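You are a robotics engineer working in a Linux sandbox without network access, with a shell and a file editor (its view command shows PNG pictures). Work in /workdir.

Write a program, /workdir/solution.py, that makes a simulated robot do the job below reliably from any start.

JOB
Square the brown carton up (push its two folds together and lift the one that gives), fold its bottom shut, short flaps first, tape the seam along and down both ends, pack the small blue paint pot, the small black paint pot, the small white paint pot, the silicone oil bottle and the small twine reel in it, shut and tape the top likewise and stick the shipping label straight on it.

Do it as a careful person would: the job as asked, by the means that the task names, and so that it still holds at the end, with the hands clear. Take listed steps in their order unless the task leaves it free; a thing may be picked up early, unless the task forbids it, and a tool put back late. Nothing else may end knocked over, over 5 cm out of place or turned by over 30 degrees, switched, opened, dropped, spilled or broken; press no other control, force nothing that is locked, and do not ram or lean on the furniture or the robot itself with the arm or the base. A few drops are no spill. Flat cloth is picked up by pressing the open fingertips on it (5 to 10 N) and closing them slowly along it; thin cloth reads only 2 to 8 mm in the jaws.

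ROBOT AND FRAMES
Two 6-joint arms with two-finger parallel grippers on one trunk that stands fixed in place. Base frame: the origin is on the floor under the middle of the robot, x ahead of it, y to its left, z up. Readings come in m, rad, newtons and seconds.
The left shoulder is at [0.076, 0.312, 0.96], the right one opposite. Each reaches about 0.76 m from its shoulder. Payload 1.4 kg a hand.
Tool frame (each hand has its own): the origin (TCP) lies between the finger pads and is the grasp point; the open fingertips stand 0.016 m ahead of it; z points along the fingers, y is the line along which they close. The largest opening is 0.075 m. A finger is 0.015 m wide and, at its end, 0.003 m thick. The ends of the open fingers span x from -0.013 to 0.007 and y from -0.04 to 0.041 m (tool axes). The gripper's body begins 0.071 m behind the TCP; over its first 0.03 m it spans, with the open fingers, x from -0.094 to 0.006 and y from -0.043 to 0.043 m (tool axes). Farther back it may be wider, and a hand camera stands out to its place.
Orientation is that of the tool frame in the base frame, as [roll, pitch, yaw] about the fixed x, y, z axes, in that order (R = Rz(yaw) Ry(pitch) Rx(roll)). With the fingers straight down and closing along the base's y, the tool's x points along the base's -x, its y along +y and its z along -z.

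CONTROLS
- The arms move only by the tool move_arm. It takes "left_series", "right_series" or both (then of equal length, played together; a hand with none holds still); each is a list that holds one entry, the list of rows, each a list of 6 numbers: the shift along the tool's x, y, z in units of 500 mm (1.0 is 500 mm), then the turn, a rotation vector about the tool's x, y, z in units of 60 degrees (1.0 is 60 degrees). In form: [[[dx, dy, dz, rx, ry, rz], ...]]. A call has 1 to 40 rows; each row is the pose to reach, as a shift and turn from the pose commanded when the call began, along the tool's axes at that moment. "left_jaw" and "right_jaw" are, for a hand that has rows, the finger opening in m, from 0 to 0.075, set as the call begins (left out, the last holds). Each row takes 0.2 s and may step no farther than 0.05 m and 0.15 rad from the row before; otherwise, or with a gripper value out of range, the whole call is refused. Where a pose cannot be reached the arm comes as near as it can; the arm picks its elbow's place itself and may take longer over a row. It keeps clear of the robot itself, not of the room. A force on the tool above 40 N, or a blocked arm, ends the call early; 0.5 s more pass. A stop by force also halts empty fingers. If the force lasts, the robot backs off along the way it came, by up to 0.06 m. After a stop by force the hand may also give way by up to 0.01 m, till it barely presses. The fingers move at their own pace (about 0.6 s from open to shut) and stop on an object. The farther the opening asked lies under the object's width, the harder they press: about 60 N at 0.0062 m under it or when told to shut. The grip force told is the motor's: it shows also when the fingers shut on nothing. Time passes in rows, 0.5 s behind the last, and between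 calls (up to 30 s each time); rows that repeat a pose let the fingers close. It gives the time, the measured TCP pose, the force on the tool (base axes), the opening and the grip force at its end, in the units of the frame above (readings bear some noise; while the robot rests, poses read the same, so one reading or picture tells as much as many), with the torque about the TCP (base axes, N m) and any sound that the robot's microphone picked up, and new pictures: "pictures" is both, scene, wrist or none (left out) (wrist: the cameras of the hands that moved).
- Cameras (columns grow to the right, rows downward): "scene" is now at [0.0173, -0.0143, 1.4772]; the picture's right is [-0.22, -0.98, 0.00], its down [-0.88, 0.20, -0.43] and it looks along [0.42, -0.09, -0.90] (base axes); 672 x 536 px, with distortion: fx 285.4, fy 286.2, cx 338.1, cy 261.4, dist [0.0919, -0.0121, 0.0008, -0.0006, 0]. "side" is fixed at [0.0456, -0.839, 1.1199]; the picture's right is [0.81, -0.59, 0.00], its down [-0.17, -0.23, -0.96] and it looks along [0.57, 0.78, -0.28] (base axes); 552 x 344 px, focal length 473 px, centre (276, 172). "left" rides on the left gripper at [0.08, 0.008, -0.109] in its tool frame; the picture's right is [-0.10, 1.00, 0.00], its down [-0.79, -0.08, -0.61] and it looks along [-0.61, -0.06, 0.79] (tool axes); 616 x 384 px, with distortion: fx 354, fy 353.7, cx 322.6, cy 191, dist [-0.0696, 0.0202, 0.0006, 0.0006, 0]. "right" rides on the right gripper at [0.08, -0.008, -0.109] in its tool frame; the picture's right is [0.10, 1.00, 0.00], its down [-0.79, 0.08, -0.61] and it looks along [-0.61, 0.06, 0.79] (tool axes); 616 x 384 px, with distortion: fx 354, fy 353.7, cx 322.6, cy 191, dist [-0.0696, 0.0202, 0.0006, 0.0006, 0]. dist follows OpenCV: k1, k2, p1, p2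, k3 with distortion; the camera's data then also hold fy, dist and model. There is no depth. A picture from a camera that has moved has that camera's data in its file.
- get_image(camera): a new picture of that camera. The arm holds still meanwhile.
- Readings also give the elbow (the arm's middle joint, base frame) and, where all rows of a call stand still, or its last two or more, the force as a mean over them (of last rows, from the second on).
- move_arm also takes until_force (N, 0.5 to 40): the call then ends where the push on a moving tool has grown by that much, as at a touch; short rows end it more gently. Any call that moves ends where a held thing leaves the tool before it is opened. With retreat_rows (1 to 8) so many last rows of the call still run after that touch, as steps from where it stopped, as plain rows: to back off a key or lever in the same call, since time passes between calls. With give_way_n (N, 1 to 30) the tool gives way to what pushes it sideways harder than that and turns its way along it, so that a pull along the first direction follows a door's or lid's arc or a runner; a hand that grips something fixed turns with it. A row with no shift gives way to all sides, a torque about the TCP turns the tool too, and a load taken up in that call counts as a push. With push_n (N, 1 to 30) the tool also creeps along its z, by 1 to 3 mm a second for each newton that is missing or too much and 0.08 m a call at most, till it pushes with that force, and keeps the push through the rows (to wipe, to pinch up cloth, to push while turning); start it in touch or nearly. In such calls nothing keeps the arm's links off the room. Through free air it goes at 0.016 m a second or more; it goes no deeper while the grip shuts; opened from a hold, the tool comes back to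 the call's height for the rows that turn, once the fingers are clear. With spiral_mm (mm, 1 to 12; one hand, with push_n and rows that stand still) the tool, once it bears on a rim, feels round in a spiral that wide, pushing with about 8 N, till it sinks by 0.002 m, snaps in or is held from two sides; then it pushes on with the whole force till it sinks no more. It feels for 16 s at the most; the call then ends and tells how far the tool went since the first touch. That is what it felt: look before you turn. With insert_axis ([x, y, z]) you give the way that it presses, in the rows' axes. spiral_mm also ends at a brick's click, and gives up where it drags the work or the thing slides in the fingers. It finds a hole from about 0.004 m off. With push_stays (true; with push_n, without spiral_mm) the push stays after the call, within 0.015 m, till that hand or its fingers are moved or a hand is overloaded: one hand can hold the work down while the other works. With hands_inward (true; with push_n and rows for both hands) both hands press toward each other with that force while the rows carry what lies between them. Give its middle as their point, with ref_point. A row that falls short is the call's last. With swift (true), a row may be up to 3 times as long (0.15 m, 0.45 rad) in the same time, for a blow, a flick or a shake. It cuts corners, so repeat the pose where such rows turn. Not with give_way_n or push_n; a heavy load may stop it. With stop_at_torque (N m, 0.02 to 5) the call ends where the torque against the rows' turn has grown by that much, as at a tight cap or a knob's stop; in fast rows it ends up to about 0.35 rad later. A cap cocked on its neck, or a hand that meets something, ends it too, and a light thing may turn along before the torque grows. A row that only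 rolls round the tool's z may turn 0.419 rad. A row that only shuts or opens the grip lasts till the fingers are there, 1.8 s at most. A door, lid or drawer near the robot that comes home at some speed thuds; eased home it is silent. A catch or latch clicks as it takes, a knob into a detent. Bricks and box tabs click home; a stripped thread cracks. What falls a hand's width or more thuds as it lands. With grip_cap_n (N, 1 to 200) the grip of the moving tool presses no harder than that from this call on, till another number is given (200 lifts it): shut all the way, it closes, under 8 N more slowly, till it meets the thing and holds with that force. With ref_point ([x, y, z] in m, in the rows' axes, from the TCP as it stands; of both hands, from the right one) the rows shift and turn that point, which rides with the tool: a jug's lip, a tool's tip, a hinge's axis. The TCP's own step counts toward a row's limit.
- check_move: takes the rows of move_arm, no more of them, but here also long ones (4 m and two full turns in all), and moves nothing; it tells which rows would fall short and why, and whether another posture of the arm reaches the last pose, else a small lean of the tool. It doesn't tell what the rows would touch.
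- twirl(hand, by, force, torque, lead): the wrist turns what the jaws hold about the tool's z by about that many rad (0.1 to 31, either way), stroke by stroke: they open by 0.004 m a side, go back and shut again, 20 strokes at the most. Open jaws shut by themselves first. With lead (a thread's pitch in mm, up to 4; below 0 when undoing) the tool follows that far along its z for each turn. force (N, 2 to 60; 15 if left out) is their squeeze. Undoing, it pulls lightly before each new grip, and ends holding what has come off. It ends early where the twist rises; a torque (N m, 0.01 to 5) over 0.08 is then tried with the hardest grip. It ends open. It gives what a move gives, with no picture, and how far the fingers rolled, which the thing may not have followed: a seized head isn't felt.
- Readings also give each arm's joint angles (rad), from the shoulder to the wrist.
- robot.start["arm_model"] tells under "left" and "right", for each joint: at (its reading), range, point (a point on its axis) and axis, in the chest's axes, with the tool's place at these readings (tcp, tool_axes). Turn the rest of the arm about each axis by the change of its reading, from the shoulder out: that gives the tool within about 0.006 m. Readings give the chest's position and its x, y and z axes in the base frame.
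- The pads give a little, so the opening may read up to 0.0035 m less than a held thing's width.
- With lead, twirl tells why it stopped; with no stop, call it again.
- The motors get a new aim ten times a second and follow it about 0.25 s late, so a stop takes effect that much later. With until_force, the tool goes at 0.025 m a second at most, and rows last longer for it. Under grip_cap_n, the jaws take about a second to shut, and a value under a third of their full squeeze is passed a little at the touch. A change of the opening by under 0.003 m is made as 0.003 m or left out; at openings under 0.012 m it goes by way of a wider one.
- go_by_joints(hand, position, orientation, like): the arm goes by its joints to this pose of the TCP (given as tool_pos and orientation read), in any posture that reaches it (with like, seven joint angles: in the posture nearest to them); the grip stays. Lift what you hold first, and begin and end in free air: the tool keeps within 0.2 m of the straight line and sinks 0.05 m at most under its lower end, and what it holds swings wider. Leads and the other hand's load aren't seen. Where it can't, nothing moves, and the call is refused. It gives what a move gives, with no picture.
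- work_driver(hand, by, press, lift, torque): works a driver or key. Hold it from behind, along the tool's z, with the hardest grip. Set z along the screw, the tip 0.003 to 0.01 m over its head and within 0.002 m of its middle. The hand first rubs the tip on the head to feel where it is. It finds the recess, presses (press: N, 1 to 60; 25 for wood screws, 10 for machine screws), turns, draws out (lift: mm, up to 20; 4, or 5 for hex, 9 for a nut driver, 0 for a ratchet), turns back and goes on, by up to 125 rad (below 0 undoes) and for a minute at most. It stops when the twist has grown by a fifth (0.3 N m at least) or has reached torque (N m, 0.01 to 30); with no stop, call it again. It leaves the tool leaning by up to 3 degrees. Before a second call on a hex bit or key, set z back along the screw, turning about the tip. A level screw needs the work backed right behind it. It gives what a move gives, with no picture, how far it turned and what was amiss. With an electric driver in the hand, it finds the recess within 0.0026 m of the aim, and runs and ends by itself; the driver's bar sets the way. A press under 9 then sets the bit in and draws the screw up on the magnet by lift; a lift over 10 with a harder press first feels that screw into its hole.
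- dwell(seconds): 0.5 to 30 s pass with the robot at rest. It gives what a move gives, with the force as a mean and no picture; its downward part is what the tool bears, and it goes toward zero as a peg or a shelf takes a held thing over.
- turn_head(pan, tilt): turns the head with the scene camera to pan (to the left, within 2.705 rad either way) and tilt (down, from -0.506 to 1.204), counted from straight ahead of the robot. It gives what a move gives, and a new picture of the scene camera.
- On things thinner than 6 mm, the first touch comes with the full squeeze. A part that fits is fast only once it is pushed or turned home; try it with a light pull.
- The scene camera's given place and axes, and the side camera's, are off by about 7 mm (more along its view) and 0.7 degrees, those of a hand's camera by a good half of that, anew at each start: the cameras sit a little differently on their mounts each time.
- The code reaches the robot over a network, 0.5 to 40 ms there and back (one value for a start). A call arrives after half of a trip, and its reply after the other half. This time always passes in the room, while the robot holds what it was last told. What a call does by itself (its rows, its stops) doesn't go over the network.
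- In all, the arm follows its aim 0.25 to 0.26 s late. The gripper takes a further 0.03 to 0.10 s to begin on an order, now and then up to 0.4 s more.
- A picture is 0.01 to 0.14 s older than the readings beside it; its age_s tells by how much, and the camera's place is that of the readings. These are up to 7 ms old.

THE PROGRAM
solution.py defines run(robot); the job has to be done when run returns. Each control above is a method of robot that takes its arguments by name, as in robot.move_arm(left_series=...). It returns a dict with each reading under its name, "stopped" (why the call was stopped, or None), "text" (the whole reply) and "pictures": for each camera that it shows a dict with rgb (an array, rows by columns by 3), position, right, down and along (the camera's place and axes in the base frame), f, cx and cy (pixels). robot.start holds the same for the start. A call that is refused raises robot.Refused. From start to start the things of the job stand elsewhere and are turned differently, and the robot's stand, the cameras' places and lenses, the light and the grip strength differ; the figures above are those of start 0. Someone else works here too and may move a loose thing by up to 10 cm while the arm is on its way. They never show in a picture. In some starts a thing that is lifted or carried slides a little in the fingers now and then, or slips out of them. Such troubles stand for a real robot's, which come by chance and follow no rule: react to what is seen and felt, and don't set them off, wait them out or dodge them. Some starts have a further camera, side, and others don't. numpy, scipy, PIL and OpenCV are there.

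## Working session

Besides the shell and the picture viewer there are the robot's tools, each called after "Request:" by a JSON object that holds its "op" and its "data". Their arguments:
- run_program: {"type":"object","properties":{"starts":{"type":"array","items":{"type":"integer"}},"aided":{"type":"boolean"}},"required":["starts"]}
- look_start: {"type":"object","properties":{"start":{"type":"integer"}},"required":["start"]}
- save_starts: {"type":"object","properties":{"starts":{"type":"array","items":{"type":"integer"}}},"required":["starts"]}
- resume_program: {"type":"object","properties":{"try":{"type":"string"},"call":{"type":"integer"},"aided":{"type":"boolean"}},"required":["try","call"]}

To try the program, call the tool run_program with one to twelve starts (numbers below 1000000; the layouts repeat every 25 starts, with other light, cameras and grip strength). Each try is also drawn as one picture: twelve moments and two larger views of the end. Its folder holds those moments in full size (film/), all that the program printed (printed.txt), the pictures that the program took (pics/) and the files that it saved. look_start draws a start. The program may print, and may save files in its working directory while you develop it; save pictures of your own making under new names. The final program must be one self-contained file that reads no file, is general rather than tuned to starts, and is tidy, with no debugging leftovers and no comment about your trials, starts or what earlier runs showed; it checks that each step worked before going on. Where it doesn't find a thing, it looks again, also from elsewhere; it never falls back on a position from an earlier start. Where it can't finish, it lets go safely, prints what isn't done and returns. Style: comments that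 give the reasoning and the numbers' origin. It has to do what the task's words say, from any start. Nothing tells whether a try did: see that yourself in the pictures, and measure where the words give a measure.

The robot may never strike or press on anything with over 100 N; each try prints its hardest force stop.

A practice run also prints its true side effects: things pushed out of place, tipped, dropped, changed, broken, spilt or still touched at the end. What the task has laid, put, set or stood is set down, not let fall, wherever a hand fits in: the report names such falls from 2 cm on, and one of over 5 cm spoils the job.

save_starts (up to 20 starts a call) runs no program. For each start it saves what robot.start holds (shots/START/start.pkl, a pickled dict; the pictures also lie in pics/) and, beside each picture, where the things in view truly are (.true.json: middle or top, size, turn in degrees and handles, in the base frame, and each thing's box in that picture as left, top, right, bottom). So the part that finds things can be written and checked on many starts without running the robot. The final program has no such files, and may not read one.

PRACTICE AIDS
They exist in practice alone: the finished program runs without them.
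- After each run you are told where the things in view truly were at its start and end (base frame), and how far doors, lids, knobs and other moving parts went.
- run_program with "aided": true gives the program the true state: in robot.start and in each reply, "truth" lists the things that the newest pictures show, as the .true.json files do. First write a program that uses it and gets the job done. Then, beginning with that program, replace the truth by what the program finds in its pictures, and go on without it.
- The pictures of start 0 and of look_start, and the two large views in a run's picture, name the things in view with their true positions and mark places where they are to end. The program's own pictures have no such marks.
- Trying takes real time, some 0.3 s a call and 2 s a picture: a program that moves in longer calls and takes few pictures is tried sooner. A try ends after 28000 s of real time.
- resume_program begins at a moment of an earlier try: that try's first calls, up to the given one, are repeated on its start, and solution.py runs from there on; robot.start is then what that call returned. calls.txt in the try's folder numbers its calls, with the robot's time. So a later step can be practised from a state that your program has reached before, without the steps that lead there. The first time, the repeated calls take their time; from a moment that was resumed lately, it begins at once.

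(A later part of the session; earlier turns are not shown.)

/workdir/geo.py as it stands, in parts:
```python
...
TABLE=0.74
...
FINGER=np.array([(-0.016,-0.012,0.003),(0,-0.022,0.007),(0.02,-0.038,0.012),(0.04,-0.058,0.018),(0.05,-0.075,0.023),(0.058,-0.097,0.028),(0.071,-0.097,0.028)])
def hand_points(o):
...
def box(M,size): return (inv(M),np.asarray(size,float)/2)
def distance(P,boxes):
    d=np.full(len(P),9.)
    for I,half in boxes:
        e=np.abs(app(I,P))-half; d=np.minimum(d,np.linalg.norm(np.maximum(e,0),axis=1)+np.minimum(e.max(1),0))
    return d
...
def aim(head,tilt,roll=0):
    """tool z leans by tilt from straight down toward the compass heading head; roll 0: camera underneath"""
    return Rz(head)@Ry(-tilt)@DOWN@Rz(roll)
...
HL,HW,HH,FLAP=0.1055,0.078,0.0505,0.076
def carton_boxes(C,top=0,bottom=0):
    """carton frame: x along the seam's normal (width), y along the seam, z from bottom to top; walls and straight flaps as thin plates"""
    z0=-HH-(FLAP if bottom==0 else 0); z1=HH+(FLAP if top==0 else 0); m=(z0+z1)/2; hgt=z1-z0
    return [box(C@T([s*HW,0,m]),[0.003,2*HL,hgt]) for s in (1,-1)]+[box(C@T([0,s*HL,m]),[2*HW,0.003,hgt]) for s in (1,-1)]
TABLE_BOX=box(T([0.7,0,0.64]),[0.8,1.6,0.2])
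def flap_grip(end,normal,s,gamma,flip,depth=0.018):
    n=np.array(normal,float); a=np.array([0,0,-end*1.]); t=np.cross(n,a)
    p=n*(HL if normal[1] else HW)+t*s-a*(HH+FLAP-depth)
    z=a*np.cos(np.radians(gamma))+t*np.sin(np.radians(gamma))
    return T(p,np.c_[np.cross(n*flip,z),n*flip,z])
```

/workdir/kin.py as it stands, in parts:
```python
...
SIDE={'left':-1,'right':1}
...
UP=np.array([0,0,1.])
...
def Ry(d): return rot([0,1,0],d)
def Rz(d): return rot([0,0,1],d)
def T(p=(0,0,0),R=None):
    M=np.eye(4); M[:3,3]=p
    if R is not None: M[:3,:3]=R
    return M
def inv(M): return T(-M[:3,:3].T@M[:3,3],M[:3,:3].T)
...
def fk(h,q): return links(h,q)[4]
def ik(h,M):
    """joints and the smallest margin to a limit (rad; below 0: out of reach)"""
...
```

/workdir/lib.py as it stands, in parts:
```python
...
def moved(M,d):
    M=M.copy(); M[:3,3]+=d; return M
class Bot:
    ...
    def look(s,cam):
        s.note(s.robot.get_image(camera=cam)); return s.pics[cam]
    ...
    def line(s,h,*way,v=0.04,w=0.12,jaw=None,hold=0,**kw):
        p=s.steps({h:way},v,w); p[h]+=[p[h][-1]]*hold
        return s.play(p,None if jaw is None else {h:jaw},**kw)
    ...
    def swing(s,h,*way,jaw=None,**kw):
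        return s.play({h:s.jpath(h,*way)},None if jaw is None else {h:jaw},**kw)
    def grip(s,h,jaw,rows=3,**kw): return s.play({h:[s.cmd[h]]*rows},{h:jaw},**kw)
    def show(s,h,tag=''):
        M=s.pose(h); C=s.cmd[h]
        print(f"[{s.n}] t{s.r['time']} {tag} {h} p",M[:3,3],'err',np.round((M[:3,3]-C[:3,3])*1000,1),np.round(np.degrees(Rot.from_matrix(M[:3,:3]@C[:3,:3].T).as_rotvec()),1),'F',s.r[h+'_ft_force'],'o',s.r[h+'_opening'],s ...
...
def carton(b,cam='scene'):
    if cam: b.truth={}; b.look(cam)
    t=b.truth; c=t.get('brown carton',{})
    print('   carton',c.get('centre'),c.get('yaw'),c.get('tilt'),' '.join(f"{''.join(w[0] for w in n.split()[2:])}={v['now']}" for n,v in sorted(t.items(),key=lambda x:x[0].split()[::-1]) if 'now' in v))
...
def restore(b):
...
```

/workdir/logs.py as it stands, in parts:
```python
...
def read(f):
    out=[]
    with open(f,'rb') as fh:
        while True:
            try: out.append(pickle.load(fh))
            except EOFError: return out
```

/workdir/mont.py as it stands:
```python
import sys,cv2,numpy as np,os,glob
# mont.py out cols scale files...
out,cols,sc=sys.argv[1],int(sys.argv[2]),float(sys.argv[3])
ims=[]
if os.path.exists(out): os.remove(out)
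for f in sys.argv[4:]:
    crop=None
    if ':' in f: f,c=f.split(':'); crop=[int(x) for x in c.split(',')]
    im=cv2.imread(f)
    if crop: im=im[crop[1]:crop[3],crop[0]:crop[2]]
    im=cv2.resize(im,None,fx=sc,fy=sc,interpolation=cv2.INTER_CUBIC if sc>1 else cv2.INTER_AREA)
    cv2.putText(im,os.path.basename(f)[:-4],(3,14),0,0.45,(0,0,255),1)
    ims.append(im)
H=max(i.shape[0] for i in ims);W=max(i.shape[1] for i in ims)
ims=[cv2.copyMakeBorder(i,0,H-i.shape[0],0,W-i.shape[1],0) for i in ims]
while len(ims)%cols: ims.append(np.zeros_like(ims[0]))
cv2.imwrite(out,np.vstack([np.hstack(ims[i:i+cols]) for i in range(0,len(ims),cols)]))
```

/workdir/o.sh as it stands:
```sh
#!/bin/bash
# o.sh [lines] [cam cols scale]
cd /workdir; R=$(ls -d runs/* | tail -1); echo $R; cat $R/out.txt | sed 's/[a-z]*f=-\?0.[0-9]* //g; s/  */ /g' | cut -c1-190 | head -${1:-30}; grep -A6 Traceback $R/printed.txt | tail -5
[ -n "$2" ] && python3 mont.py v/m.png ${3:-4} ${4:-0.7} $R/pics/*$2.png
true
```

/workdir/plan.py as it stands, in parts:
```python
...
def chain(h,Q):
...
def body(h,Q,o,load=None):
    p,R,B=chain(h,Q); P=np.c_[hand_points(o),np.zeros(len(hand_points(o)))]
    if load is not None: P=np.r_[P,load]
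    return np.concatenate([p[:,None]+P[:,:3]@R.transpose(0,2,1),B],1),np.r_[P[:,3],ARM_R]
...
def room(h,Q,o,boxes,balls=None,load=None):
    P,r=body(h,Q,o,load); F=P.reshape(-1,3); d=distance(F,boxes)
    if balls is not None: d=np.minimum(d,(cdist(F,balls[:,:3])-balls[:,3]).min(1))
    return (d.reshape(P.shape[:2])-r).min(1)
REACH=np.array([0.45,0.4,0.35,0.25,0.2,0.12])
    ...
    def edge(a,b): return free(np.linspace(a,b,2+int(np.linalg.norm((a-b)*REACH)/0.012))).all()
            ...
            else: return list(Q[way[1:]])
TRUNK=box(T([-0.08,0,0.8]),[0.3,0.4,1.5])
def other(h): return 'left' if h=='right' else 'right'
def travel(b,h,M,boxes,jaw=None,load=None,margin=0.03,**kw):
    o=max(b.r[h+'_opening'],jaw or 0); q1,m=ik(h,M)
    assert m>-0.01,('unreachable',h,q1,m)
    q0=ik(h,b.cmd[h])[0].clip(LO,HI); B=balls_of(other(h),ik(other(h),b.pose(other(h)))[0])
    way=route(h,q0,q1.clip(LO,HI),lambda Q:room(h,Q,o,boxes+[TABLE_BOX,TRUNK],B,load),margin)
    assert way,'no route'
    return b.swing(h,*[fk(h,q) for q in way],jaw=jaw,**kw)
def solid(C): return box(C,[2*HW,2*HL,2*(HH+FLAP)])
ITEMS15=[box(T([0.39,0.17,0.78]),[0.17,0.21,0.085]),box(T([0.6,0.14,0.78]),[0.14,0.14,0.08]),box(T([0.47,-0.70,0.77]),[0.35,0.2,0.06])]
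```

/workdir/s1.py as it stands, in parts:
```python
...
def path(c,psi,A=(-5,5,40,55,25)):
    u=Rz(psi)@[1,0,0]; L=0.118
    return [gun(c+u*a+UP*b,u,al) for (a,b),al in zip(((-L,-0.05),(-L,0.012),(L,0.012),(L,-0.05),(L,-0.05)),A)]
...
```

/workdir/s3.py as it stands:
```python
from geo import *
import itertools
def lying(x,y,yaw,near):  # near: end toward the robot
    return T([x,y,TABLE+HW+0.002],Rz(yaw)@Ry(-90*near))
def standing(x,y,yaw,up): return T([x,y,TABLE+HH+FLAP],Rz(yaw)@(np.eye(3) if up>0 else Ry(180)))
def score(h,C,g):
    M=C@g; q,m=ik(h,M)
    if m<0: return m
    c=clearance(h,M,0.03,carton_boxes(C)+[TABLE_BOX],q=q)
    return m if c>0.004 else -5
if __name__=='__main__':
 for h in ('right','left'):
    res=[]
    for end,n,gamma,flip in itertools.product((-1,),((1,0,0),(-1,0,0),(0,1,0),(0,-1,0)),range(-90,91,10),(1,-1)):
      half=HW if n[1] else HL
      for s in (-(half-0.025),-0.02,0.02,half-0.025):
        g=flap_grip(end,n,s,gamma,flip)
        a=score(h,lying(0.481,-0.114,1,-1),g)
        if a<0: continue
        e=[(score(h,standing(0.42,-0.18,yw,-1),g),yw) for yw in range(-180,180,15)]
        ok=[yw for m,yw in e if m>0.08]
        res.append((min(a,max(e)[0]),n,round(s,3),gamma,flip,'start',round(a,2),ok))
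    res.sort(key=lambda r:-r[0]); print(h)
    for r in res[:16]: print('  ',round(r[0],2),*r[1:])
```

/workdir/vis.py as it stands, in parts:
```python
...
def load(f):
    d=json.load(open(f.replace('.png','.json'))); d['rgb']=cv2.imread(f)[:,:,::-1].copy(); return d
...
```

View /workdir/v/m.png

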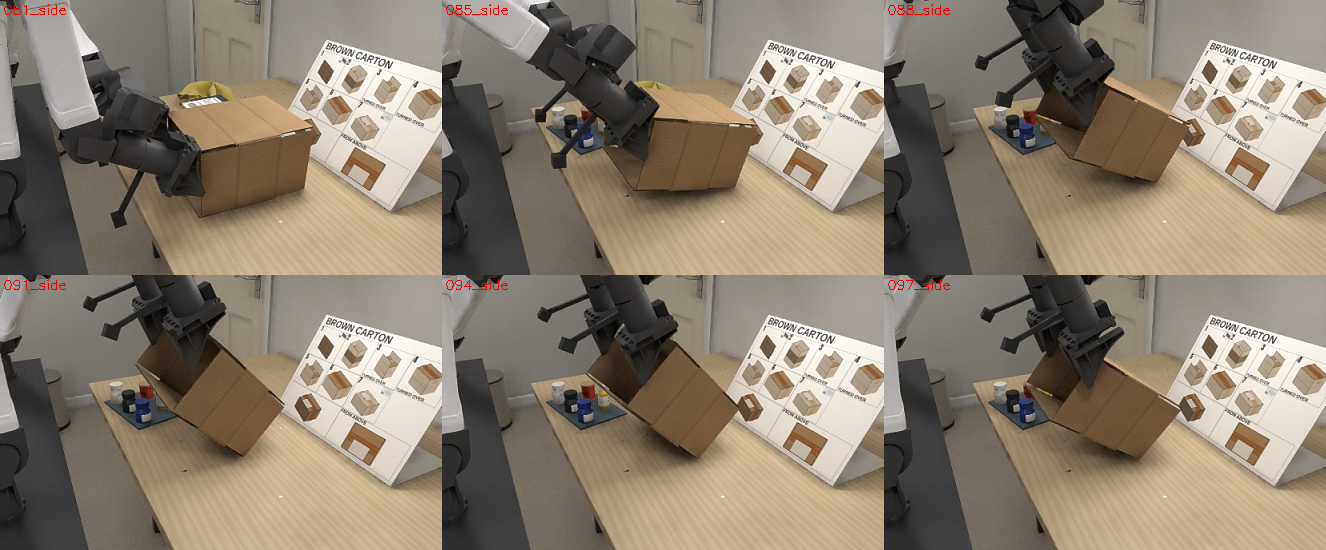

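```bash
cd /workdir; cat > s7.py <<'E'
from plan import *
from s3 import lying,standing
import itertools
CORN=np.array(list(itertools.product((HW,-HW),(HL,-HL),(HH+FLAP,-HH-FLAP))))
def blend(A,B,u):
    rv=Rot.from_matrix(A[:3,:3].T@B[:3,:3]).as_rotvec()
    return T(A[:3,3]*(1-u)+B[:3,3]*u,A[:3,:3]@Rot.from_rotvec(rv*u).as_matrix())
def tumble(A,B,n=8,lift=0.015):
    out=[]
    for u in np.linspace(0,1,n+1):
        C=blend(A,B,u); C[2,3]+=TABLE+lift-app(C,CORN)[:,2].min(); out.append(C)
    return out
def score(h,Cs,g):
    qm=[ik(h,C@g) for C in Cs]; m=min(x[1] for x in qm)
    if m<0: return m
    c=room(h,np.array([x[0] for x in qm]),0.03,[TABLE_BOX,TRUNK]).min()
    return m if c>0.01 else -1
if __name__=='__main__':
 L=[(0.40,-0.17,0),(0.49,-0.17,0),(0.45,-0.3,0),(0.45,-0.2,20),(0.45,-0.2,-20)]
 for h in ('left','right'):
  for ey in (0,20):
    res=[]
    for n,gamma,flip in itertools.product(((1,0,0),(-1,0,0),(0,1,0),(0,-1,0)),range(-90,91,10),(1,-1)):
      half=HW if n[1] else HL
      for s in (-(half-0.025),0,half-0.025):
        g=flap_grip(-1,n,s,gamma,flip)
        P=hand_points(0.03); P=P[(P[:,2]<-0.06)|True]
        if distance(app(g,P),carton_boxes(np.eye(4))).min()<0.004: continue
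        if ik(h,lying(*L[1],-1)@g)[1]<0 and ik(h,lying(*L[0],-1)@g)[1]<0: continue
        ms=[score(h,tumble(lying(*l,-1),standing(0.40,-0.15,ey,-1),4),g) for l in L]
        res.append((np.mean(np.minimum(ms,0.3)),n,round(s,3),gamma,flip,np.round(ms,2)))
    res.sort(key=lambda r:-r[0]); print(h,ey)
    for r in res[:5]: print('  ',round(r[0],2),*r[1:])
E
python3 s7.py
```

```text
left 0
   -0.13 (1, 0, 0) -0.08 10 -1 [-0.11 -0.11 -0.11 -0.11 -0.2 ]
   -0.21 (-1, 0, 0) 0 -50 1 [-0.21 -0.21 -0.21 -0.21 -0.21]
   -0.26 (-1, 0, 0) 0 -30 -1 [-0.25 -0.25 -0.26 -0.31 -0.25]
   -0.28 (1, 0, 0) 0.08 40 -1 [-0.13 -0.13 -0.54 -0.48 -0.13]
   -0.28 (1, 0, 0) 0 20 -1 [-0.28 -0.28 -0.3  -0.29 -0.28]
left 20
   -0.06 (1, 0, 0) 0 30 -1 [-0.05 -0.05 -0.05 -0.05 -0.12]
   -0.11 (-1, 0, 0) 0 -40 1 [-0.11 -0.11 -0.11 -0.11 -0.11]
   -0.18 (1, 0, 0) -0.08 10 -1 [-0.17 -0.17 -0.17 -0.17 -0.2 ]
   -0.26 (-1, 0, 0) 0.08 -20 1 [-0.26 -0.26 -0.26 -0.26 -0.26]
   -0.38 (0, 1, 0) 0.053 10 1 [-0.38 -0.38 -0.38 -0.38 -0.38]
right 0
   -0.51 (0, 1, 0) 0.053 10 1 [-0.25 -0.25 -0.82 -0.98 -0.25]
   -0.51 (0, 1, 0) 0 10 1 [-0.44 -0.44 -0.52 -0.71 -0.44]
   -0.54 (0, 1, 0) 0 20 1 [-0.54 -0.54 -0.54 -0.54 -0.54]
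   -0.57 (0, 1, 0) 0.053 20 1 [-0.57 -0.57 -0.57 -0.57 -0.57]
   -0.72 (0, 1, 0) 0 30 1 [-0.72 -0.72 -0.72 -0.72 -0.72]
right 20
   -0.4 (0, 1, 0) 0.053 20 1 [-0.39 -0.39 -0.39 -0.46 -0.39]
   -0.45 (0, 1, 0) 0.053 10 1 [-0.14 -0.14 -0.82 -0.98 -0.14]
   -0.54 (0, 1, 0) 0 10 1 [-0.48 -0.48 -0.52 -0.71 -0.48]
   -0.59 (0, 1, 0) 0 20 1 [-0.59 -0.59 -0.59 -0.59 -0.59]
   -0.69 (0, 1, 0) 0 30 1 [-0.69 -0.69 -0.69 -0.69 -0.69]
```

```bash
cd /workdir; cat > s8.py <<'E'
from s7 import *
L=[(0.40,-0.17,0),(0.49,-0.17,0),(0.45,-0.3,0),(0.45,-0.2,20),(0.45,-0.2,-20)]
def runs(v):
    out=[];
    for x in v:
        if out and x-out[-1][1]<=10: out[-1][1]=x
        else: out.append([x,x])
    return out
for h in ('left','right'):
    res=[]
    for n,gamma,flip in itertools.product(((1,0,0),(-1,0,0),(0,1,0),(0,-1,0)),range(-90,91,10),(1,-1)):
      half=HW if n[1] else HL
      for s in (-(half-0.025),0,half-0.025):
        g=flap_grip(-1,n,s,gamma,flip)
        if distance(app(g,hand_points(0.03)),carton_boxes(np.eye(4))).min()<0.004: continue
        ms=np.array([score(h,[lying(*l,-1)],g) for l in L])
        if (ms>0.03).sum()<3: continue
        E=[runs([yw for yw in range(-180,180,10) if ik(h,standing(x,y,yw,-1)@g)[1]>0.05]) for x,y in ((0.35,-0.1),(0.40,-0.2),(0.48,-0.15))]
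        if any(E): res.append((np.mean(np.minimum(ms,0.3)),n,round(s,3),gamma,flip,np.round(ms,1),E))
    res.sort(key=lambda r:-r[0]); print(h)
    for r in res[:14]: print('  ',*r[1:])
E
python3 s8.py | tr -d ','
```

```text
left
right
   (0 -1 0) 0 -40 -1 [-0.   0.3  0.2  0.4  0.1] [[[-90 -50] [140 170]] [[-100 -70] [120 150]] [[-100 -70] [140 150]]]
   (0 -1 0) 0 -30 -1 [-0.2  0.1  0.1  0.2  0. ] [[[-80 -50] [140 170]] [[-100 -70] [120 150]] [[-100 -70] [150 150]]]
```

```bash
cd /workdir; cat > solution.py <<'E'
import sys; sys.path.insert(0,'/workdir')
from lib import *
from plan import *
from s7 import lying,standing,tumble
def pinch(h,gamma,depth,up=0): return T([-up,-SIDE[h]*HL,-HH-FLAP+depth],Ry(-90)@aim(0,90-gamma))
def run(robot):
    sys.stdout=open('out.txt','w',buffering=1)
    b=Bot(robot); restore(b)
    C0=lying(0.494,-0.178,-1,-1); Cs=tumble(C0,standing(0.45,-0.2,10,-1),10,0.01)
    W=ITEMS15+[solid(C0)]
    gl=pinch('left',5,0.022); gr=pinch('right',-12,0.03); back=T([0,0,-0.075])
    print([round(ik('left',C@gl)[1],2) for C in Cs],[round(ik('right',C@gr)[1],2) for C in Cs])
    travel(b,'left',C0@gl@back,W,jaw=0.06); b.line('left',C0@gl); b.grip('left',0,3,grip_cap_n=30); b.show('left'); carton(b); b.look('side')
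    b.line('left',*[C@gl for C in Cs[:6]]); b.show('left'); carton(b)
    travel(b,'right',Cs[5]@gr@back,ITEMS15+[solid(Cs[5])],jaw=0.07); b.look('side')
    b.line('right',Cs[5]@gr); b.grip('right',0,3,grip_cap_n=30); b.show('right'); carton(b); b.look('side')
    b.grip('left',0.05); b.line('left',Cs[5]@gl@T([0,0,-0.1])); carton(b); b.look('side')
    b.line('right',*[C@gr for C in Cs[6:]]); b.show('right'); carton(b); b.look('side')
    b.line('right',moved(Cs[-1]@gr,-0.018*UP)); b.grip('right',0.04); b.line('right',Cs[-1]@gr@back); carton(b); b.look('side')
E
```

```text
(no output)
```

Request:
{"op": "resume_program", "data": {"try": "runs/024_start15", "call": 57, "aided": true}}

```text
start 15: the program crashed; ended at 53 s after 0 calls; force stops 0; side effects: none; picture: runs/028_start15/film.png
truly, at the start (base frame, m): brown carton middle [0.475, -0.122, 0.742], turned -90.0 degrees; small blue paint pot middle [0.383, 0.095, 0.776], turned 95.0 degrees; brown carton inside top [0.43, -0.122, 0.821], turned -90.0 degrees; small black paint pot middle [0.366, 0.171, 0.776], turned 103.0 degrees; small white paint pot middle [0.349, 0.247, 0.776], turned 111.0 degrees; silicone oil bottle middle [0.454, 0.144, 0.783], turned 103.0 degrees; small twine reel middle [0.434, 0.232, 0.772], turned -77.0 degrees; shipping label middle [0.589, 0.14, 0.815], turned -90.0 degrees; brown carton left bottom flap middle [0.389, -0.094, 0.748], turned to 0.0 degrees (shut 90.0, open 0.0); brown carton front bottom flap middle [0.385, -0.122, 0.742], turned to 0.0 degrees (shut 90.0, open 0.0); brown carton left wall middle [0.475, -0.094, 0.748], turned to 2.0 degrees (shut 90.0, open 0.0); brown carton back bottom flap middle [0.385, -0.277,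 0.751], turned to 0.0 degrees (shut 90.0, open 0.0); brown carton right bottom flap middle [0.389, -0.305, 0.744], turned to -0.0 degrees (shut 90.0, open 0.0); brown carton back wall middle [0.475, -0.277, 0.751], turned to 178.0 degrees (shut 90.0, open 0.0); brown carton right wall middle [0.475, -0.305, 0.744], turned to 2.0 degrees (shut 90.0, open 0.0); brown carton left top flap middle [0.561, -0.094, 0.748], turned to 0.0 degrees (shut 90.0, open 0.0)
truly, at the end (base frame, m): brown carton middle [0.494, -0.17, 0.742], turned -91.0 degrees; small blue paint pot middle [0.383, 0.095, 0.776], turned 95.0 degrees; small black paint pot middle [0.366, 0.171, 0.776], turned 103.0 degrees; small white paint pot middle [0.349, 0.247, 0.776], turned 111.0 degrees; silicone oil bottle middle [0.454, 0.144, 0.783], turned 103.0 degrees; small twine reel middle [0.434, 0.232, 0.772], turned -77.0 degrees; shipping label middle [0.589, 0.14, 0.815], turned -90.0 degrees; brown carton right wall middle [0.493, -0.285, 0.821], turned to 84.1 degrees (shut 90.0, open 0.0); brown carton right bottom flap middle [0.407, -0.284, 0.82], turned to -0.0 degrees (shut 90.0, open 0.0); brown carton right top flap middle [0.579, -0.286, 0.82], turned to -0.0 degrees (shut 90.0, open 0.0); brown carton back wall middle [0.494, -0.186, 0.9], turned to 95.9 degrees (shut 90.0, open 0.0); brown carton back bottom flap middle [0.404, -0.185, 0.9], turned to 0.0 degrees (shut 90.0, open 0.0); brown carton back top flap middle [0.584, -0.187, 0.9], turned to 0.0 degrees (shut 90.0, open 0.0); brown carton front bottom flap middle [0.404, -0.17, 0.742], turned to 0.1 degrees (shut 90.0, open 0.0); brown carton left wall middle [0.496, -0.071, 0.821], turned to 84.1 degrees (shut 90.0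, open 0.0); brown carton left bottom flap middle [0.409, -0.071, 0.821], turned to -0.0 degrees (shut 90.0, open 0.0)
truly, parts that move: brown carton left bottom flap turns from 90 (shut) to 0 (open) degrees: 0 at the start, 0 to 0 on the way, -0 at the end; brown carton front bottom flap turns from 90 (shut) to 0 (open) degrees: 0 at the start, 0 to 0.1 on the way, 0.1 at the end; brown carton left wall turns from 90 (shut) to 0 (open) degrees: 2 at the start, 2 to 84.1 on the way, 84.1 at the end; brown carton back bottom flap turns from 90 (shut) to 0 (open) degrees: 0 at the start, 0 to 0 on the way, 0 at the end; brown carton right bottom flap turns from 90 (shut) to 0 (open) degrees: -0 at the start, -0 to -0 on the way, -0 at the end; brown carton back wall turns from 90 (shut) to 0 (open) degrees: 178 at the start, 95.9 to 178 on the way, 95.9 at the end; brown carton right wall turns from 90 (shut) to 0 (open) degrees: 2 at the start, 2 to 84.1 on the way, 84.1 at the end; brown carton left top flap turns from 90 (shut) to 0 (open) degrees: 0 at the start, 0 to 0 on the way, 0 at the end
Traceback (most recent call last):
  File "solution.py", line 13, in run
    travel(b,'left',C0@gl@back,W,jaw=0.06); b.line('left',C0@gl); b.grip('left',0,3,grip_cap_n=30); b.show('left'); carton(b); b.look('side')
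    ~~~~~~^^^^^^^^^^^^^^^^^^^^^^^^^^^^^^^^
  File "/workdir/plan.py", line 53, in travel
    assert way,'no route'
           ^^^
AssertionError: no route
```

```bash
cd /workdir; ./o.sh 30 side 3 0.7
```

```text
runs/028_start15
restored from /workdir/runs/024_start15/log.pkl
[np.float64(0.37), np.float64(0.47), np.float64(0.56), np.float64(0.68), np.float64(0.74), np.float64(0.37), np.float64(0.02), np.float64(-0.29), np.float64(-0.58), np.float64(-0.83), np.flo
  File "<frozen runpy>", line 88, in _run_code
  File "solution.py", line 13, in run
    travel(b,'left',C0@gl@back,W,jaw=0.06); b.line('left',C0@gl); b.grip('left',0,3,grip_cap_n=30); b.show('left'); carton(b); b.look('side')[ WARN:0@0.007] global loadsave.cpp:275 findDecoder imread_('runs/028_start15/pics/*side.png'): can't open/read file: check file path/integrity
Traceback (most recent call last):
  File "/workdir/mont.py", line 11, in <module>
    im=cv2.resize(im,None,fx=sc,fy=sc,interpolation=cv2.INTER_CUBIC if sc>1 else cv2.INTER_AREA)
cv2.error: OpenCV(4.12.0) /io/opencv/modules/imgproc/src/resize.cpp:4208: error: (-215:Assertion failed) !ssize.empty() in function 'resize'
```

View /workdir/v/m.png

```text
The path /workdir/v/m.png does not exist. Please provide a valid path.
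```

```bash
cd /workdir; cp solution.py e_hand.py; cat > solution.py <<'E'
import sys; sys.path.insert(0,'/workdir')
from lib import *
from plan import *
def run(robot):
    sys.stdout=open('out.txt','w',buffering=1)
    b=Bot(robot); out=[]
    b.swing('left',T([0.1,0.65,1.0],aim(80,20)))
    b.swing('right',T([0.35,-0.3,0.95],aim(0,20)))
    h='right'; rs=np.random.default_rng(1); I=inv(b.cmd[h]); q0=ik(h,b.cmd[h])[0]
    while len(out)<260:
        M=T(rs.uniform([0.05,-0.45,0.76],[0.4,0.2,1.2]),aim(rs.uniform(-40,100),rs.uniform(-30,100),rs.uniform(-100,100)))
        q,m=ik(h,M)
        if m<0.05: continue
        P,r=body(h,q,0.075)
        if (P[0,:,0]-r)[P[0,:,1]+r>-0.2].min(initial=1)>0.17: continue
        Q=np.linspace(q0,q,41)[1:]; rows=[]
        for x in Q:
            D=I@fk(h,x); rows.append([float(x) for x in np.r_[D[:3,3]/0.5,Rot.from_matrix(D[:3,:3]).as_rotvec()/(np.pi/3)]])
        try: r=robot.check_move(right_series=[rows])
        except robot.Refused as e: continue
        out.append((Q,r['text']))
    pickle.dump(out,open('probe.pkl','wb'))
    for Q,t in out[:6]: print(t[:300])
E
```

```text
(no output)
```

Request:
{"op": "run_program", "data": {"starts": [15]}}

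```text
start 15: the program ran to its end; ended at 6 s after 262 calls; force stops 0; side effects: none; picture: runs/029_start15/film.png
truly, at the start (base frame, m): brown carton middle [0.475, -0.122, 0.742], turned -90.0 degrees; small blue paint pot middle [0.383, 0.095, 0.776], turned 95.0 degrees; brown carton inside top [0.43, -0.122, 0.821], turned -90.0 degrees; small black paint pot middle [0.366, 0.171, 0.776], turned 103.0 degrees; small white paint pot middle [0.349, 0.247, 0.776], turned 111.0 degrees; silicone oil bottle middle [0.454, 0.144, 0.783], turned 103.0 degrees; small twine reel middle [0.434, 0.232, 0.772], turned -77.0 degrees; shipping label middle [0.589, 0.14, 0.815], turned -90.0 degrees; brown carton left bottom flap middle [0.389, -0.094, 0.748], turned to 0.0 degrees (shut 90.0, open 0.0); brown carton front bottom flap middle [0.385, -0.122, 0.742], turned to 0.0 degrees (shut 90.0, open 0.0); brown carton left wall middle [0.475, -0.094, 0.748], turned to 2.0 degrees (shut 90.0, open 0.0); brown carton back bottom flap middle [0.385, -0.277, 0.751], turned to 0.0 degrees (shut 90.0, open 0.0); brown carton right bottom flap middle [0.389, -0.305, 0.744], turned to -0.0 degrees (shut 90.0, open 0.0); brown carton back wall middle [0.475, -0.277, 0.751], turned to 178.0 degrees (shut 90.0, open 0.0); brown carton right wall middle [0.475, -0.305, 0.744], turned to 2.0 degrees (shut 90.0, open 0.0); brown carton left top flap middle [0.561, -0.094, 0.748], turned to 0.0 degrees (shut 90.0, open 0.0)
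truly, at the end (base frame, m): brown carton middle [0.475, -0.122, 0.742], turned -90.0 degrees; small blue paint pot middle [0.383, 0.095, 0.776], turned 95.0 degrees; brown carton inside top [0.43, -0.122, 0.821], turned -90.0 degrees; small black paint pot middle [0.366, 0.171, 0.776], turned 103.0 degrees; small white paint pot middle [0.349, 0.247, 0.776], turned 111.0 degrees; silicone oil bottle middle [0.454, 0.144, 0.783], turned 103.0 degrees; small twine reel middle [0.434, 0.232, 0.772], turned -77.0 degrees; shipping label middle [0.589, 0.14, 0.815], turned -90.0 degrees; brown carton back bottom flap middle [0.385, -0.277, 0.751], turned to 0.0 degrees (shut 90.0, open 0.0); brown carton right bottom flap middle [0.389, -0.305, 0.744], turned to -0.0 degrees (shut 90.0, open 0.0); brown carton back wall middle [0.475, -0.277, 0.751], turned to 178.0 degrees (shut 90.0, open 0.0); brown carton right wall middle [0.475, -0.305, 0.744], turned to 2.0 degrees (shut 90.0, open 0.0); brown carton front bottom flap middle [0.385, -0.122, 0.742], turned to 0.0 degrees (shut 90.0, open 0.0); brown carton left bottom flap middle [0.389, -0.094, 0.748], turned to 0.0 degrees (shut 90.0, open 0.0); brown carton back top flap middle [0.565, -0.277, 0.751], turned to 0.0 degrees (shut 90.0, open 0.0); brown carton right top flap middle [0.561, -0.305, 0.744], turned to -0.0 degrees (shut 90.0, open 0.0)
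truly, parts that move: brown carton left bottom flap turns from 90 (shut) to 0 (open) degrees: 0 at the start, 0 to 0 on the way, 0 at the end; brown carton front bottom flap turns from 90 (shut) to 0 (open) degrees: 0 at the start, 0 to 0 on the way, 0 at the end; brown carton left wall turns from 90 (shut) to 0 (open) degrees: 2 at the start, 2 to 2 on the way, 2 at the end; brown carton back bottom flap turns from 90 (shut) to 0 (open) degrees: 0 at the start, 0 to 0 on the way, 0 at the end; brown carton right bottom flap turns from 90 (shut) to 0 (open) degrees: -0 at the start, -0 to -0 on the way, -0 at the end; brown carton back wall turns from 90 (shut) to 0 (open) degrees: 178 at the start, 178 to 178 on the way, 178 at the end; brown carton right wall turns from 90 (shut) to 0 (open) degrees: 2 at the start, 2 to 2 on the way, 2 at the end; brown carton left top flap turns from 90 (shut) to 0 (open) degrees: 0 at the start, 0 to 0 on the way, 0 at the end
```

```bash
cd /workdir; R=$(ls -d runs/* | tail -1); cut -c1-300 $R/out.txt | head -12
```

```text
every row is in reach
every row is in reach
every row is in reach
every row is in reach
every row is in reach
every row is in reach
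```

```bash
cd /workdir; cat > fitb.py <<'E'
from plan import *
import pickle,re,glob
np.set_printoptions(precision=3,suppress=True,linewidth=200)
out=pickle.load(open('runs/029_start15/probe.pkl','rb'))
bad=[(Q,t) for Q,t in out if 'every row' not in t]
print(len(bad)); print(bad[0][1][:250])
ok=[Q[-1] for Q,t in out if 'every row' in t]; edge=[]
for Q,t in bad:
    m=re.search(r'row (\d+): the arm would meet ([^;]*)',t)
    if m: k=int(m.group(1))-1; edge.append(Q[k]); ok.append(Q[max(k-1,0)])
print(len(edge),set(re.findall(r'row \d+: ([^;]*)',' '.join(t for Q,t in bad))))
ok=np.array(ok); edge=np.array(edge)
for q in edge[:24]:
    p,R,B=chain('right',q); print(p[0],R[0][:,2].round(1),'cam',p[0]+R[0]@[0.086,0,-0.117],'w5',B[0,2],'el',B[0,4])
E
python3 fitb.py
```

```text
69
right hand would fall short: row 22, 23, 24, 25, 26, 27, 28, 29, 30, 31, 32, 33, 34, 35, 36, 37, 38, 39, 40 (row 22: the arm would meet the robot's body; short by 0.006 m and 0.0 rad; no clear posture reaches the last pose from here)
69 {"the arm would meet the robot's body"}
[ 0.186 -0.344  0.939] [ 0.2 -0.  -1. ] cam [ 0.075 -0.333  1.031] w5 [ 0.172 -0.34   1.182] el [-0.065 -0.255  1.175]
[ 0.16  -0.203  0.886] [ 0.1  0.3 -0.9] cam [ 0.059 -0.216  0.99 ] w5 [ 0.161 -0.267  1.118] el [-0.074 -0.343  1.169]
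[0.207 0.03  0.787] [ 0.3  0.1 -1. ] cam [ 0.099 -0.018  0.872] w5 [0.191 0.015 1.03 ] el [ 0.116 -0.164  1.191]
[ 0.204 -0.124  0.862] [ 0.1  0.1 -1. ] cam [ 0.185 -0.225  0.965] w5 [ 0.178 -0.114  1.104] el [ 0.059 -0.302  1.223]
[ 0.194 -0.175  0.86 ] [ 0.1  0.1 -1. ] cam [ 0.126 -0.256  0.96 ] w5 [ 0.188 -0.169  1.104] el [ 0.03  -0.331  1.216]
[ 0.2   -0.005  0.829] [-0.4 -0.1 -0.9] cam [ 0.265 -0.077  0.937] w5 [0.281 0.079 1.043] el [ 0.165 -0.12   1.145]
[ 0.133 -0.19   0.941] [ 0.2  0.3 -0.9] cam [ 0.155 -0.3    1.033] w5 [ 0.072 -0.235  1.171] el [ 0.027 -0.48   1.129]
[0.184 0.032 0.888] [ 0.1  0.6 -0.8] cam [ 0.202 -0.101  0.943] w5 [ 0.133 -0.066  1.106] el [ 0.067 -0.279  1.224]
[ 0.189 -0.15   0.868] [ 0.3 -0.1 -0.9] cam [ 0.093 -0.206  0.961] w5 [ 0.157 -0.113  1.105] el [ 0.054 -0.312  1.222]
[0.199 0.107 0.858] [ 0.1  0.2 -1. ] cam [0.172 0.003 0.956] w5 [0.184 0.106 1.101] el [ 0.113 -0.126  1.169]
[ 0.084 -0.389  0.911] [ 0.1  0.1 -1. ] cam [-0.006 -0.357  1.02 ] w5 [ 0.098 -0.438  1.15 ] el [ 0.032 -0.198  1.192]
[ 0.144 -0.176  0.934] [ 0.2  0.1 -1. ] cam [ 0.091 -0.272  1.029] w5 [ 0.117 -0.174  1.176] el [ 0.013 -0.404  1.187]
[0.226 0.065 0.861] [ 0.2  0.8 -0.5] cam [ 0.263 -0.074  0.877] w5 [ 0.133 -0.113  1.   ] el [ 0.087 -0.231  1.218]
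[ 0.226 -0.213  0.844] [-0.  -0.5 -0.9] cam [ 0.256 -0.227  0.986] w5 [ 0.241 -0.069  1.034] el [ 0.129 -0.213  1.208]
[ 0.166 -0.041  0.885] [ 0.3 -0.1 -1. ] cam [ 0.111 -0.115  0.997] w5 [0.136 0.013 1.119] el [ 0.081 -0.214  1.215]
[ 0.118 -0.036  0.874] [-0. -0. -1.] cam [ 0.149 -0.115  0.992] w5 [0.103 0.009 1.114] el [ 0.071 -0.219  1.217]
[ 0.236 -0.063  0.868] [ 0.8  0.4 -0.5] cam [ 0.138 -0.17   0.874] w5 [ 0.097 -0.139  1.034] el [ 0.06  -0.301  1.223]
[0.298 0.07  0.812] [ 0.8 -0.2 -0.6] cam [0.168 0.019 0.853] w5 [0.184 0.133 0.996] el [ 0.124 -0.079  1.119]
[ 0.248 -0.227  0.855] [ 0.2 -0.6 -0.8] cam [ 0.254 -0.218  0.999] w5 [ 0.227 -0.067  1.021] el [ 0.127 -0.206  1.206]
[ 0.114 -0.191  0.954] [ 0.2  0.1 -1. ] cam [ 0.004 -0.186  1.048] w5 [ 0.105 -0.236  1.194] el [-0.037 -0.438  1.144]
[0.315 0.096 0.843] [ 0.7  0.3 -0.7] cam [0.173 0.075 0.868] w5 [ 0.215 -0.009  1.039] el [ 0.123 -0.182  1.198]
[0.179 0.037 0.878] [ 0.   0.1 -1. ] cam [0.094 0.062 0.993] w5 [0.21  0.007 1.118] el [ 0.107 -0.205  1.209]
[ 0.216 -0.225  0.802] [-0.  -0.1 -1. ] cam [ 0.194 -0.29   0.931] w5 [ 0.24  -0.155  1.034] el [ 0.108 -0.261  1.221]
[ 0.255 -0.156  0.768] [-0.2 -0.1 -1. ] cam [ 0.33  -0.211  0.88 ] w5 [ 0.27  -0.092  1.004] el [ 0.156 -0.205  1.198]
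```

```bash
cd /workdir; cat >> fitb.py <<'E'
print('----')
from scipy.optimize import differential_evolution as de
Q=np.r_[edge,ok]; lab=np.r_[np.ones(len(edge)),-np.ones(len(ok))]
P,r=body('right',Q,0.075); keep=np.r_[np.arange(0,P.shape[1]-10,2),np.arange(P.shape[1]-10,P.shape[1]-5)]; P=P[:,keep]; r=r[keep]
def dist(v):
    x1,y1,z1,x2,y2,z2a,z2b=v; F=P.reshape(-1,3)
    B=[box(T([x1-0.2,0,z1-0.5]),[0.4,2*y1,1.0]),box(T([x2-0.1,0,(z2a+z2b)/2]),[0.2,2*y2,z2b-z2a])]
    return (distance(F,B).reshape(P.shape[:2])-r).min(1)
def loss(v):
    d=dist(v); return 3*np.maximum(d[lab>0],0).sum()+np.maximum(-d[lab<0],0).sum()
s=de(loss,[(0.05,0.22),(0.05,0.3),(0.8,1.5),(0.05,0.2),(0.2,0.45),(0.7,0.95),(0.96,1.1)],maxiter=40,popsize=8,seed=1,polish=False)
d=dist(s.x); print(s.x,s.fun,np.sort(d[lab>0])[::-1][:12],np.sort(d[lab<0])[:30:2])
for i in np.argsort(-d[:len(edge)])[:6]:
    p,R,B=chain('right',edge[i]); print(p[0],R[0][:,2].round(1),R[0][:,0].round(1),'w5',B[0,2],round(d[i],3))
E
python3 fitb.py | sed -n '/----/,$p'
```

```text
----
[0.16  0.261 0.861 0.089 0.443 0.95  0.992] 1.5452655260608044 [0.104 0.06  0.031 0.026 0.023 0.017 0.016 0.012 0.006 0.003 0.002 0.   ] [-0.045 -0.021 -0.02  -0.019 -0.019 -0.019 -0.019 -0.018 -0.016 -0.016 -0.014 -0.013 -0.011 -0.01  -0.01 ]
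[0.114 0.11  1.159] [ 0.5  0.9 -0.2] [ 0.6 -0.4 -0.7] w5 [ 0.022 -0.086  1.229] 0.104
[0.12  0.135 1.152] [0.5 0.9 0.1] [ 0.6 -0.2 -0.8] w5 [ 0.026 -0.072  1.158] 0.06
[ 0.181 -0.247  0.938] [ 0.1  0.1 -1. ] [-0.9 -0.5 -0.2] w5 [ 0.186 -0.244  1.182] 0.031
[0.28  0.151 0.824] [ 0.3  0.8 -0.5] [-1.   0.3 -0. ] w5 [ 0.236 -0.053  0.94 ] 0.026
[ 0.186 -0.344  0.939] [ 0.2 -0.  -1. ] [-1.   0.1 -0.2] w5 [ 0.172 -0.34   1.182] 0.023
[ 0.114 -0.191  0.954] [ 0.2  0.1 -1. ] [-1.   0.2 -0.2] w5 [ 0.105 -0.236  1.194] 0.017
```

```bash
cd /workdir; python3 - <<'E'
s=open('plan.py').read()
s=s.replace("TRUNK=box(T([-0.08,0,0.8]),[0.3,0.4,1.5])","TRUNK=[box(T([0,0,0.5]),[0.31,0.52,0.73]),box(T([0,0,0.945]),[0.2,0.76,0.15]),box(T([0,0,1.25]),[0.14,0.16,0.6])]")
s=s.replace("    return (d.reshape(P.shape[:2])-r).min(1)","    own=distance(F,TRUNK).reshape(P.shape[:2])[:,:-5]-r[:-5]+0.015\n    return np.minimum((d.reshape(P.shape[:2])-r).min(1),own.min(1))")
s=s.replace("boxes+[TABLE_BOX,TRUNK]","boxes+[TABLE_BOX]")
s+='''
def dense(o):
    P=[]
    for h in np.arange(-0.016,0.072,0.004):
        x0=np.interp(h,FINGER[:,0],FINGER[:,1]); t=np.interp(h,FINGER[:,0],FINGER[:,2])
        for x in np.linspace(x0,0.006,2+int(-x0/0.005)):
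            for y in (o/2,o/2+t): P+=[(x,y,-h),(x,-y,-h)]
    P+=[(x,y,z) for x in np.arange(-0.09,0.007,0.006) for y in np.arange(-0.043,0.044,0.006) for z in (-0.073,-0.087)]
    return np.r_[P,hand_points(o)]
'''
open('plan.py','w').write(s)
E
sed -i 's/\[TABLE_BOX,TRUNK\]/[TABLE_BOX]/' s7.py
cat > s9.py <<'E'
from s7 import *
np.set_printoptions(precision=3,suppress=True,linewidth=200)
D=dense(0.04)
L=[(0.48,-0.17,0),(0.48,-0.30,0),(0.44,-0.24,0),(0.48,-0.22,15),(0.48,-0.22,-15)]
for h in ('left',):
    res=[]
    for n,gamma,flip in itertools.product(((-1,0,0),(0,1,0)),range(-70,71,10),(1,-1)):
      half=HW if n[1] else HL
      for s in (-(half-0.03),-0.04,0,0.04,half-0.03):
        g=flap_grip(-1,n,s,gamma,flip,0.02)
        c=distance(app(g,D),carton_boxes(np.eye(4))).min()
        if c<0.006: continue
        far=[]
        for l in L:
            Cs=tumble(lying(*l,-1),standing(0.47,l[1],10,-1),9); k=0
            if score(h,[Cs[0]@g@T([0,0,-0.06])],np.eye(4))<0.03: far.append(-1); continue
            while k<10 and score(h,[Cs[k]],g)>0.05: k+=1
            far.append(k*10-10)
        res.append((np.mean(np.minimum(far,60)),n,round(s,3),gamma,flip,round(c,3),far,app(lying(0,0,0,-1)@g,[0,0,0]),(lying(0,0,0,-1)@g)[:3,2],(lying(0,0,0,-1)@g)[:3,0]))
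    res.sort(key=lambda r:-r[0]); print(h)
    for r in res[:10]: print('  ',*r[1:])
E
python3 s9.py
```

```text
left
   (-1, 0, 0) 0 -60 1 0.009 [-1, 40, 60, 60, 60] [-0.107  0.     0.898] [ 0.5   -0.866  0.   ] [0.866 0.5   0.   ]
   (-1, 0, 0) -0.04 -50 1 0.006 [50, 20, -1, 30, 50] [-0.107 -0.04   0.898] [ 0.643 -0.766  0.   ] [0.766 0.643 0.   ]
   (-1, 0, 0) 0 -50 1 0.018 [60, 30, -1, -1, 50] [-0.107  0.     0.898] [ 0.643 -0.766  0.   ] [0.766 0.643 0.   ]
   (-1, 0, 0) 0 -40 1 0.019 [50, 20, -1, -1, 50] [-0.107  0.     0.898] [ 0.766 -0.643  0.   ] [0.643 0.766 0.   ]
   (-1, 0, 0) 0.04 -60 1 0.009 [-1, 50, -1, 70, -1] [-0.107  0.04   0.898] [ 0.5   -0.866  0.   ] [0.866 0.5   0.   ]
   (0, 1, 0) 0 10 1 0.013 [50, -1, -1, -1, 40] [-0.106  0.105  0.82 ] [ 0.985  0.    -0.174] [-0.174  0.    -0.985]
   (-1, 0, 0) -0.04 -40 1 0.008 [40, -1, -1, -1, 40] [-0.107 -0.04   0.898] [ 0.766 -0.643  0.   ] [0.643 0.766 0.   ]
   (-1, 0, 0) -0.075 -50 1 0.006 [40, -1, -1, -10, 40] [-0.107 -0.075  0.898] [ 0.643 -0.766  0.   ] [0.766 0.643 0.   ]
   (-1, 0, 0) -0.075 -40 1 0.009 [40, -1, -1, -1, 30] [-0.107 -0.075  0.898] [ 0.766 -0.643  0.   ] [0.643 0.766 0.   ]
   (0, 1, 0) 0.048 20 1 0.013 [50, 20, -1, -1, -10] [-0.106  0.105  0.772] [ 0.94   0.    -0.342] [-0.342  0.    -0.94 ]
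```

```bash
cd /workdir; cat > e_stand.py <<'E'
import sys; sys.path.insert(0,'/workdir')
from lib import *
from plan import *
from s7 import lying,standing,tumble
def pose(e,yaw,a,tilt,roll=90,L=0.232):
    # e: pivot edge (far lower edge when lying)
    p=np.array([*e,TABLE])+Rz(yaw)@Ry(a)@[-L,0,0.157]
    return T(p,aim(yaw,tilt,roll))
if __name__=='__main__':
  for roll in (90,-90):
    for x0,y0,x1 in ((0.62,-0.18,0.37),(0.58,-0.3,0.40),(0.58,-0.18,0.33)):
        print(roll,[round(float(ik('right',pose((x,y0),yaw,a,t,roll))[1]),2) for x,yaw,a,t in ((x0,0,0,68),(x0,0,20,68),(x1+0.03,5,50,38),(x1,10,66,24),(x1,10,90,24))])
def run(robot):
    sys.stdout=open('out.txt','w',buffering=1)
    b=Bot(robot); restore(b); h='right'
    W=ITEMS15+[solid(lying(0.494,-0.178,-1,-1))]
    P=pose((0.621,-0.185),-1,0,70)
    travel(b,h,moved(P,[-0.06,0,0.008]),W,jaw=0.06); b.line(h,P); b.look('side'); b.grip(h,0,3); b.show(h); carton(b); b.look('side')
    for x,yaw,a,t in ((0.6,0,20,68),(0.45,5,45,42),(0.37,10,66,24)):
        b.line(h,pose((x,-0.19),yaw,a,t),v=0.03); b.show(h); carton(b); b.look('side')
    b.grip(h,0.03); carton(b); b.look('side')
    b.line(h,*[pose((0.37,-0.19),10,a,24) for a in (78,90)],v=0.02); carton(b); b.look('side')
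    b.line(h,b.cmd[h]@T([0,0,-0.06]),jaw=0.06); carton(b); b.look('side')
E
python3 e_stand.py; cp e_stand.py solution.py; sed -i "s/__name__=='__main__'/0/" solution.py
```

```text
90 [0.08, 0.37, 0.32, 0.43, 0.44]
90 [-0.1, 0.27, 0.74, 0.55, 0.59]
90 [-0.05, 0.31, 0.27, 0.4, 0.42]
-90 [0.29, 0.59, 0.82, 0.55, 0.61]
-90 [-0.1, 0.27, 0.53, 0.44, 0.46]
-90 [0.2, 0.48, 0.75, 0.55, 0.67]
```

```bash
cd /workdir; sed -i 's/tilt,roll=90,L/tilt,roll=-90,L/; s/P=pose((0.621,-0.185),-1,0,70)/P=pose((0.621,-0.185),-1,0,66)/' solution.py
```

```text
(no output)
```

Request:
{"op": "resume_program", "data": {"try": "runs/024_start15", "call": 57, "aided": true}}

```text
start 15: the program ran to its end; ended at 70 s after 24 calls; force stops 0; side effects: pk carton back bottom is still touched; picture: runs/030_start15/film.png
truly, at the start (base frame, m): brown carton middle [0.475, -0.122, 0.742], turned -90.0 degrees; small blue paint pot middle [0.383, 0.095, 0.776], turned 95.0 degrees; brown carton inside top [0.43, -0.122, 0.821], turned -90.0 degrees; small black paint pot middle [0.366, 0.171, 0.776], turned 103.0 degrees; small white paint pot middle [0.349, 0.247, 0.776], turned 111.0 degrees; silicone oil bottle middle [0.454, 0.144, 0.783], turned 103.0 degrees; small twine reel middle [0.434, 0.232, 0.772], turned -77.0 degrees; shipping label middle [0.589, 0.14, 0.815], turned -90.0 degrees; brown carton left bottom flap middle [0.389, -0.094, 0.748], turned to 0.0 degrees (shut 90.0, open 0.0); brown carton front bottom flap middle [0.385, -0.122, 0.742], turned to 0.0 degrees (shut 90.0, open 0.0); brown carton left wall middle [0.475, -0.094, 0.748], turned to 2.0 degrees (shut 90.0, open 0.0); brown carton back bottom flap middle [0.385,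 -0.277, 0.751], turned to 0.0 degrees (shut 90.0, open 0.0); brown carton right bottom flap middle [0.389, -0.305, 0.744], turned to -0.0 degrees (shut 90.0, open 0.0); brown carton back wall middle [0.475, -0.277, 0.751], turned to 178.0 degrees (shut 90.0, open 0.0); brown carton right wall middle [0.475, -0.305, 0.744], turned to 2.0 degrees (shut 90.0, open 0.0); brown carton left top flap middle [0.561, -0.094, 0.748], turned to 0.0 degrees (shut 90.0, open 0.0)
truly, at the end (base frame, m): brown carton middle [0.409, -0.153, 0.862], turned -86.0 degrees; small blue paint pot middle [0.383, 0.095, 0.776], turned 95.0 degrees; brown carton inside top [0.469, -0.149, 0.93], turned -86.0 degrees; small black paint pot middle [0.366, 0.171, 0.776], turned 103.0 degrees; small white paint pot middle [0.349, 0.247, 0.776], turned 111.0 degrees; silicone oil bottle middle [0.454, 0.144, 0.783], turned 103.0 degrees; small twine reel middle [0.434, 0.232, 0.772], turned -77.0 degrees; shipping label middle [0.589, 0.14, 0.815], turned -90.0 degrees; brown carton back bottom flap middle [0.53, -0.172, 0.998], turned to -0.8 degrees (shut 90.0, open 0.0); brown carton right bottom flap middle [0.463, -0.27, 0.968], turned to -0.0 degrees (shut 90.0, open 0.0); brown carton left bottom flap middle [0.448, -0.057, 0.969], turned to -0.4 degrees (shut 90.0, open 0.0); brown carton back wall middle [0.558, -0.17, 0.912], turned to 100.5 degrees (shut 90.0, open 0.0); brown carton front bottom flap middle [0.38, -0.155, 0.947], turned to 0.5 degrees (shut 90.0, open 0.0); brown carton right wall middle [0.491, -0.268, 0.887], turned to 79.5 degrees (shut 90.0, open 0.0); brown carton left wall middle [0.476, -0.055, 0.887], turned to 79.5 degrees (shut 90.0, open 0.0); brown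 carton back top flap middle [0.587, -0.168, 0.827], turned to 0.0 degrees (shut 90.0, open 0.0)
truly, parts that move: brown carton left bottom flap turns from 90 (shut) to 0 (open) degrees: 0 at the start, -0.4 to 0 on the way, -0.4 at the end; brown carton front bottom flap turns from 90 (shut) to 0 (open) degrees: 0 at the start, 0 to 0.5 on the way, 0.5 at the end; brown carton left wall turns from 90 (shut) to 0 (open) degrees: 2 at the start, 2 to 84.1 on the way, 79.5 at the end; brown carton back bottom flap turns from 90 (shut) to 0 (open) degrees: 0 at the start, -16.6 to 0 on the way, -0.8 at the end; brown carton right bottom flap turns from 90 (shut) to 0 (open) degrees: -0 at the start, -0 to -0 on the way, -0 at the end; brown carton back wall turns from 90 (shut) to 0 (open) degrees: 178 at the start, 95.9 to 178 on the way, 100.5 at the end; brown carton right wall turns from 90 (shut) to 0 (open) degrees: 2 at the start, 2 to 84.1 on the way, 79.5 at the end; brown carton left top flap turns from 90 (shut) to 0 (open) degrees: 0 at the start, 0 to 0 on the way, 0 at the end
```

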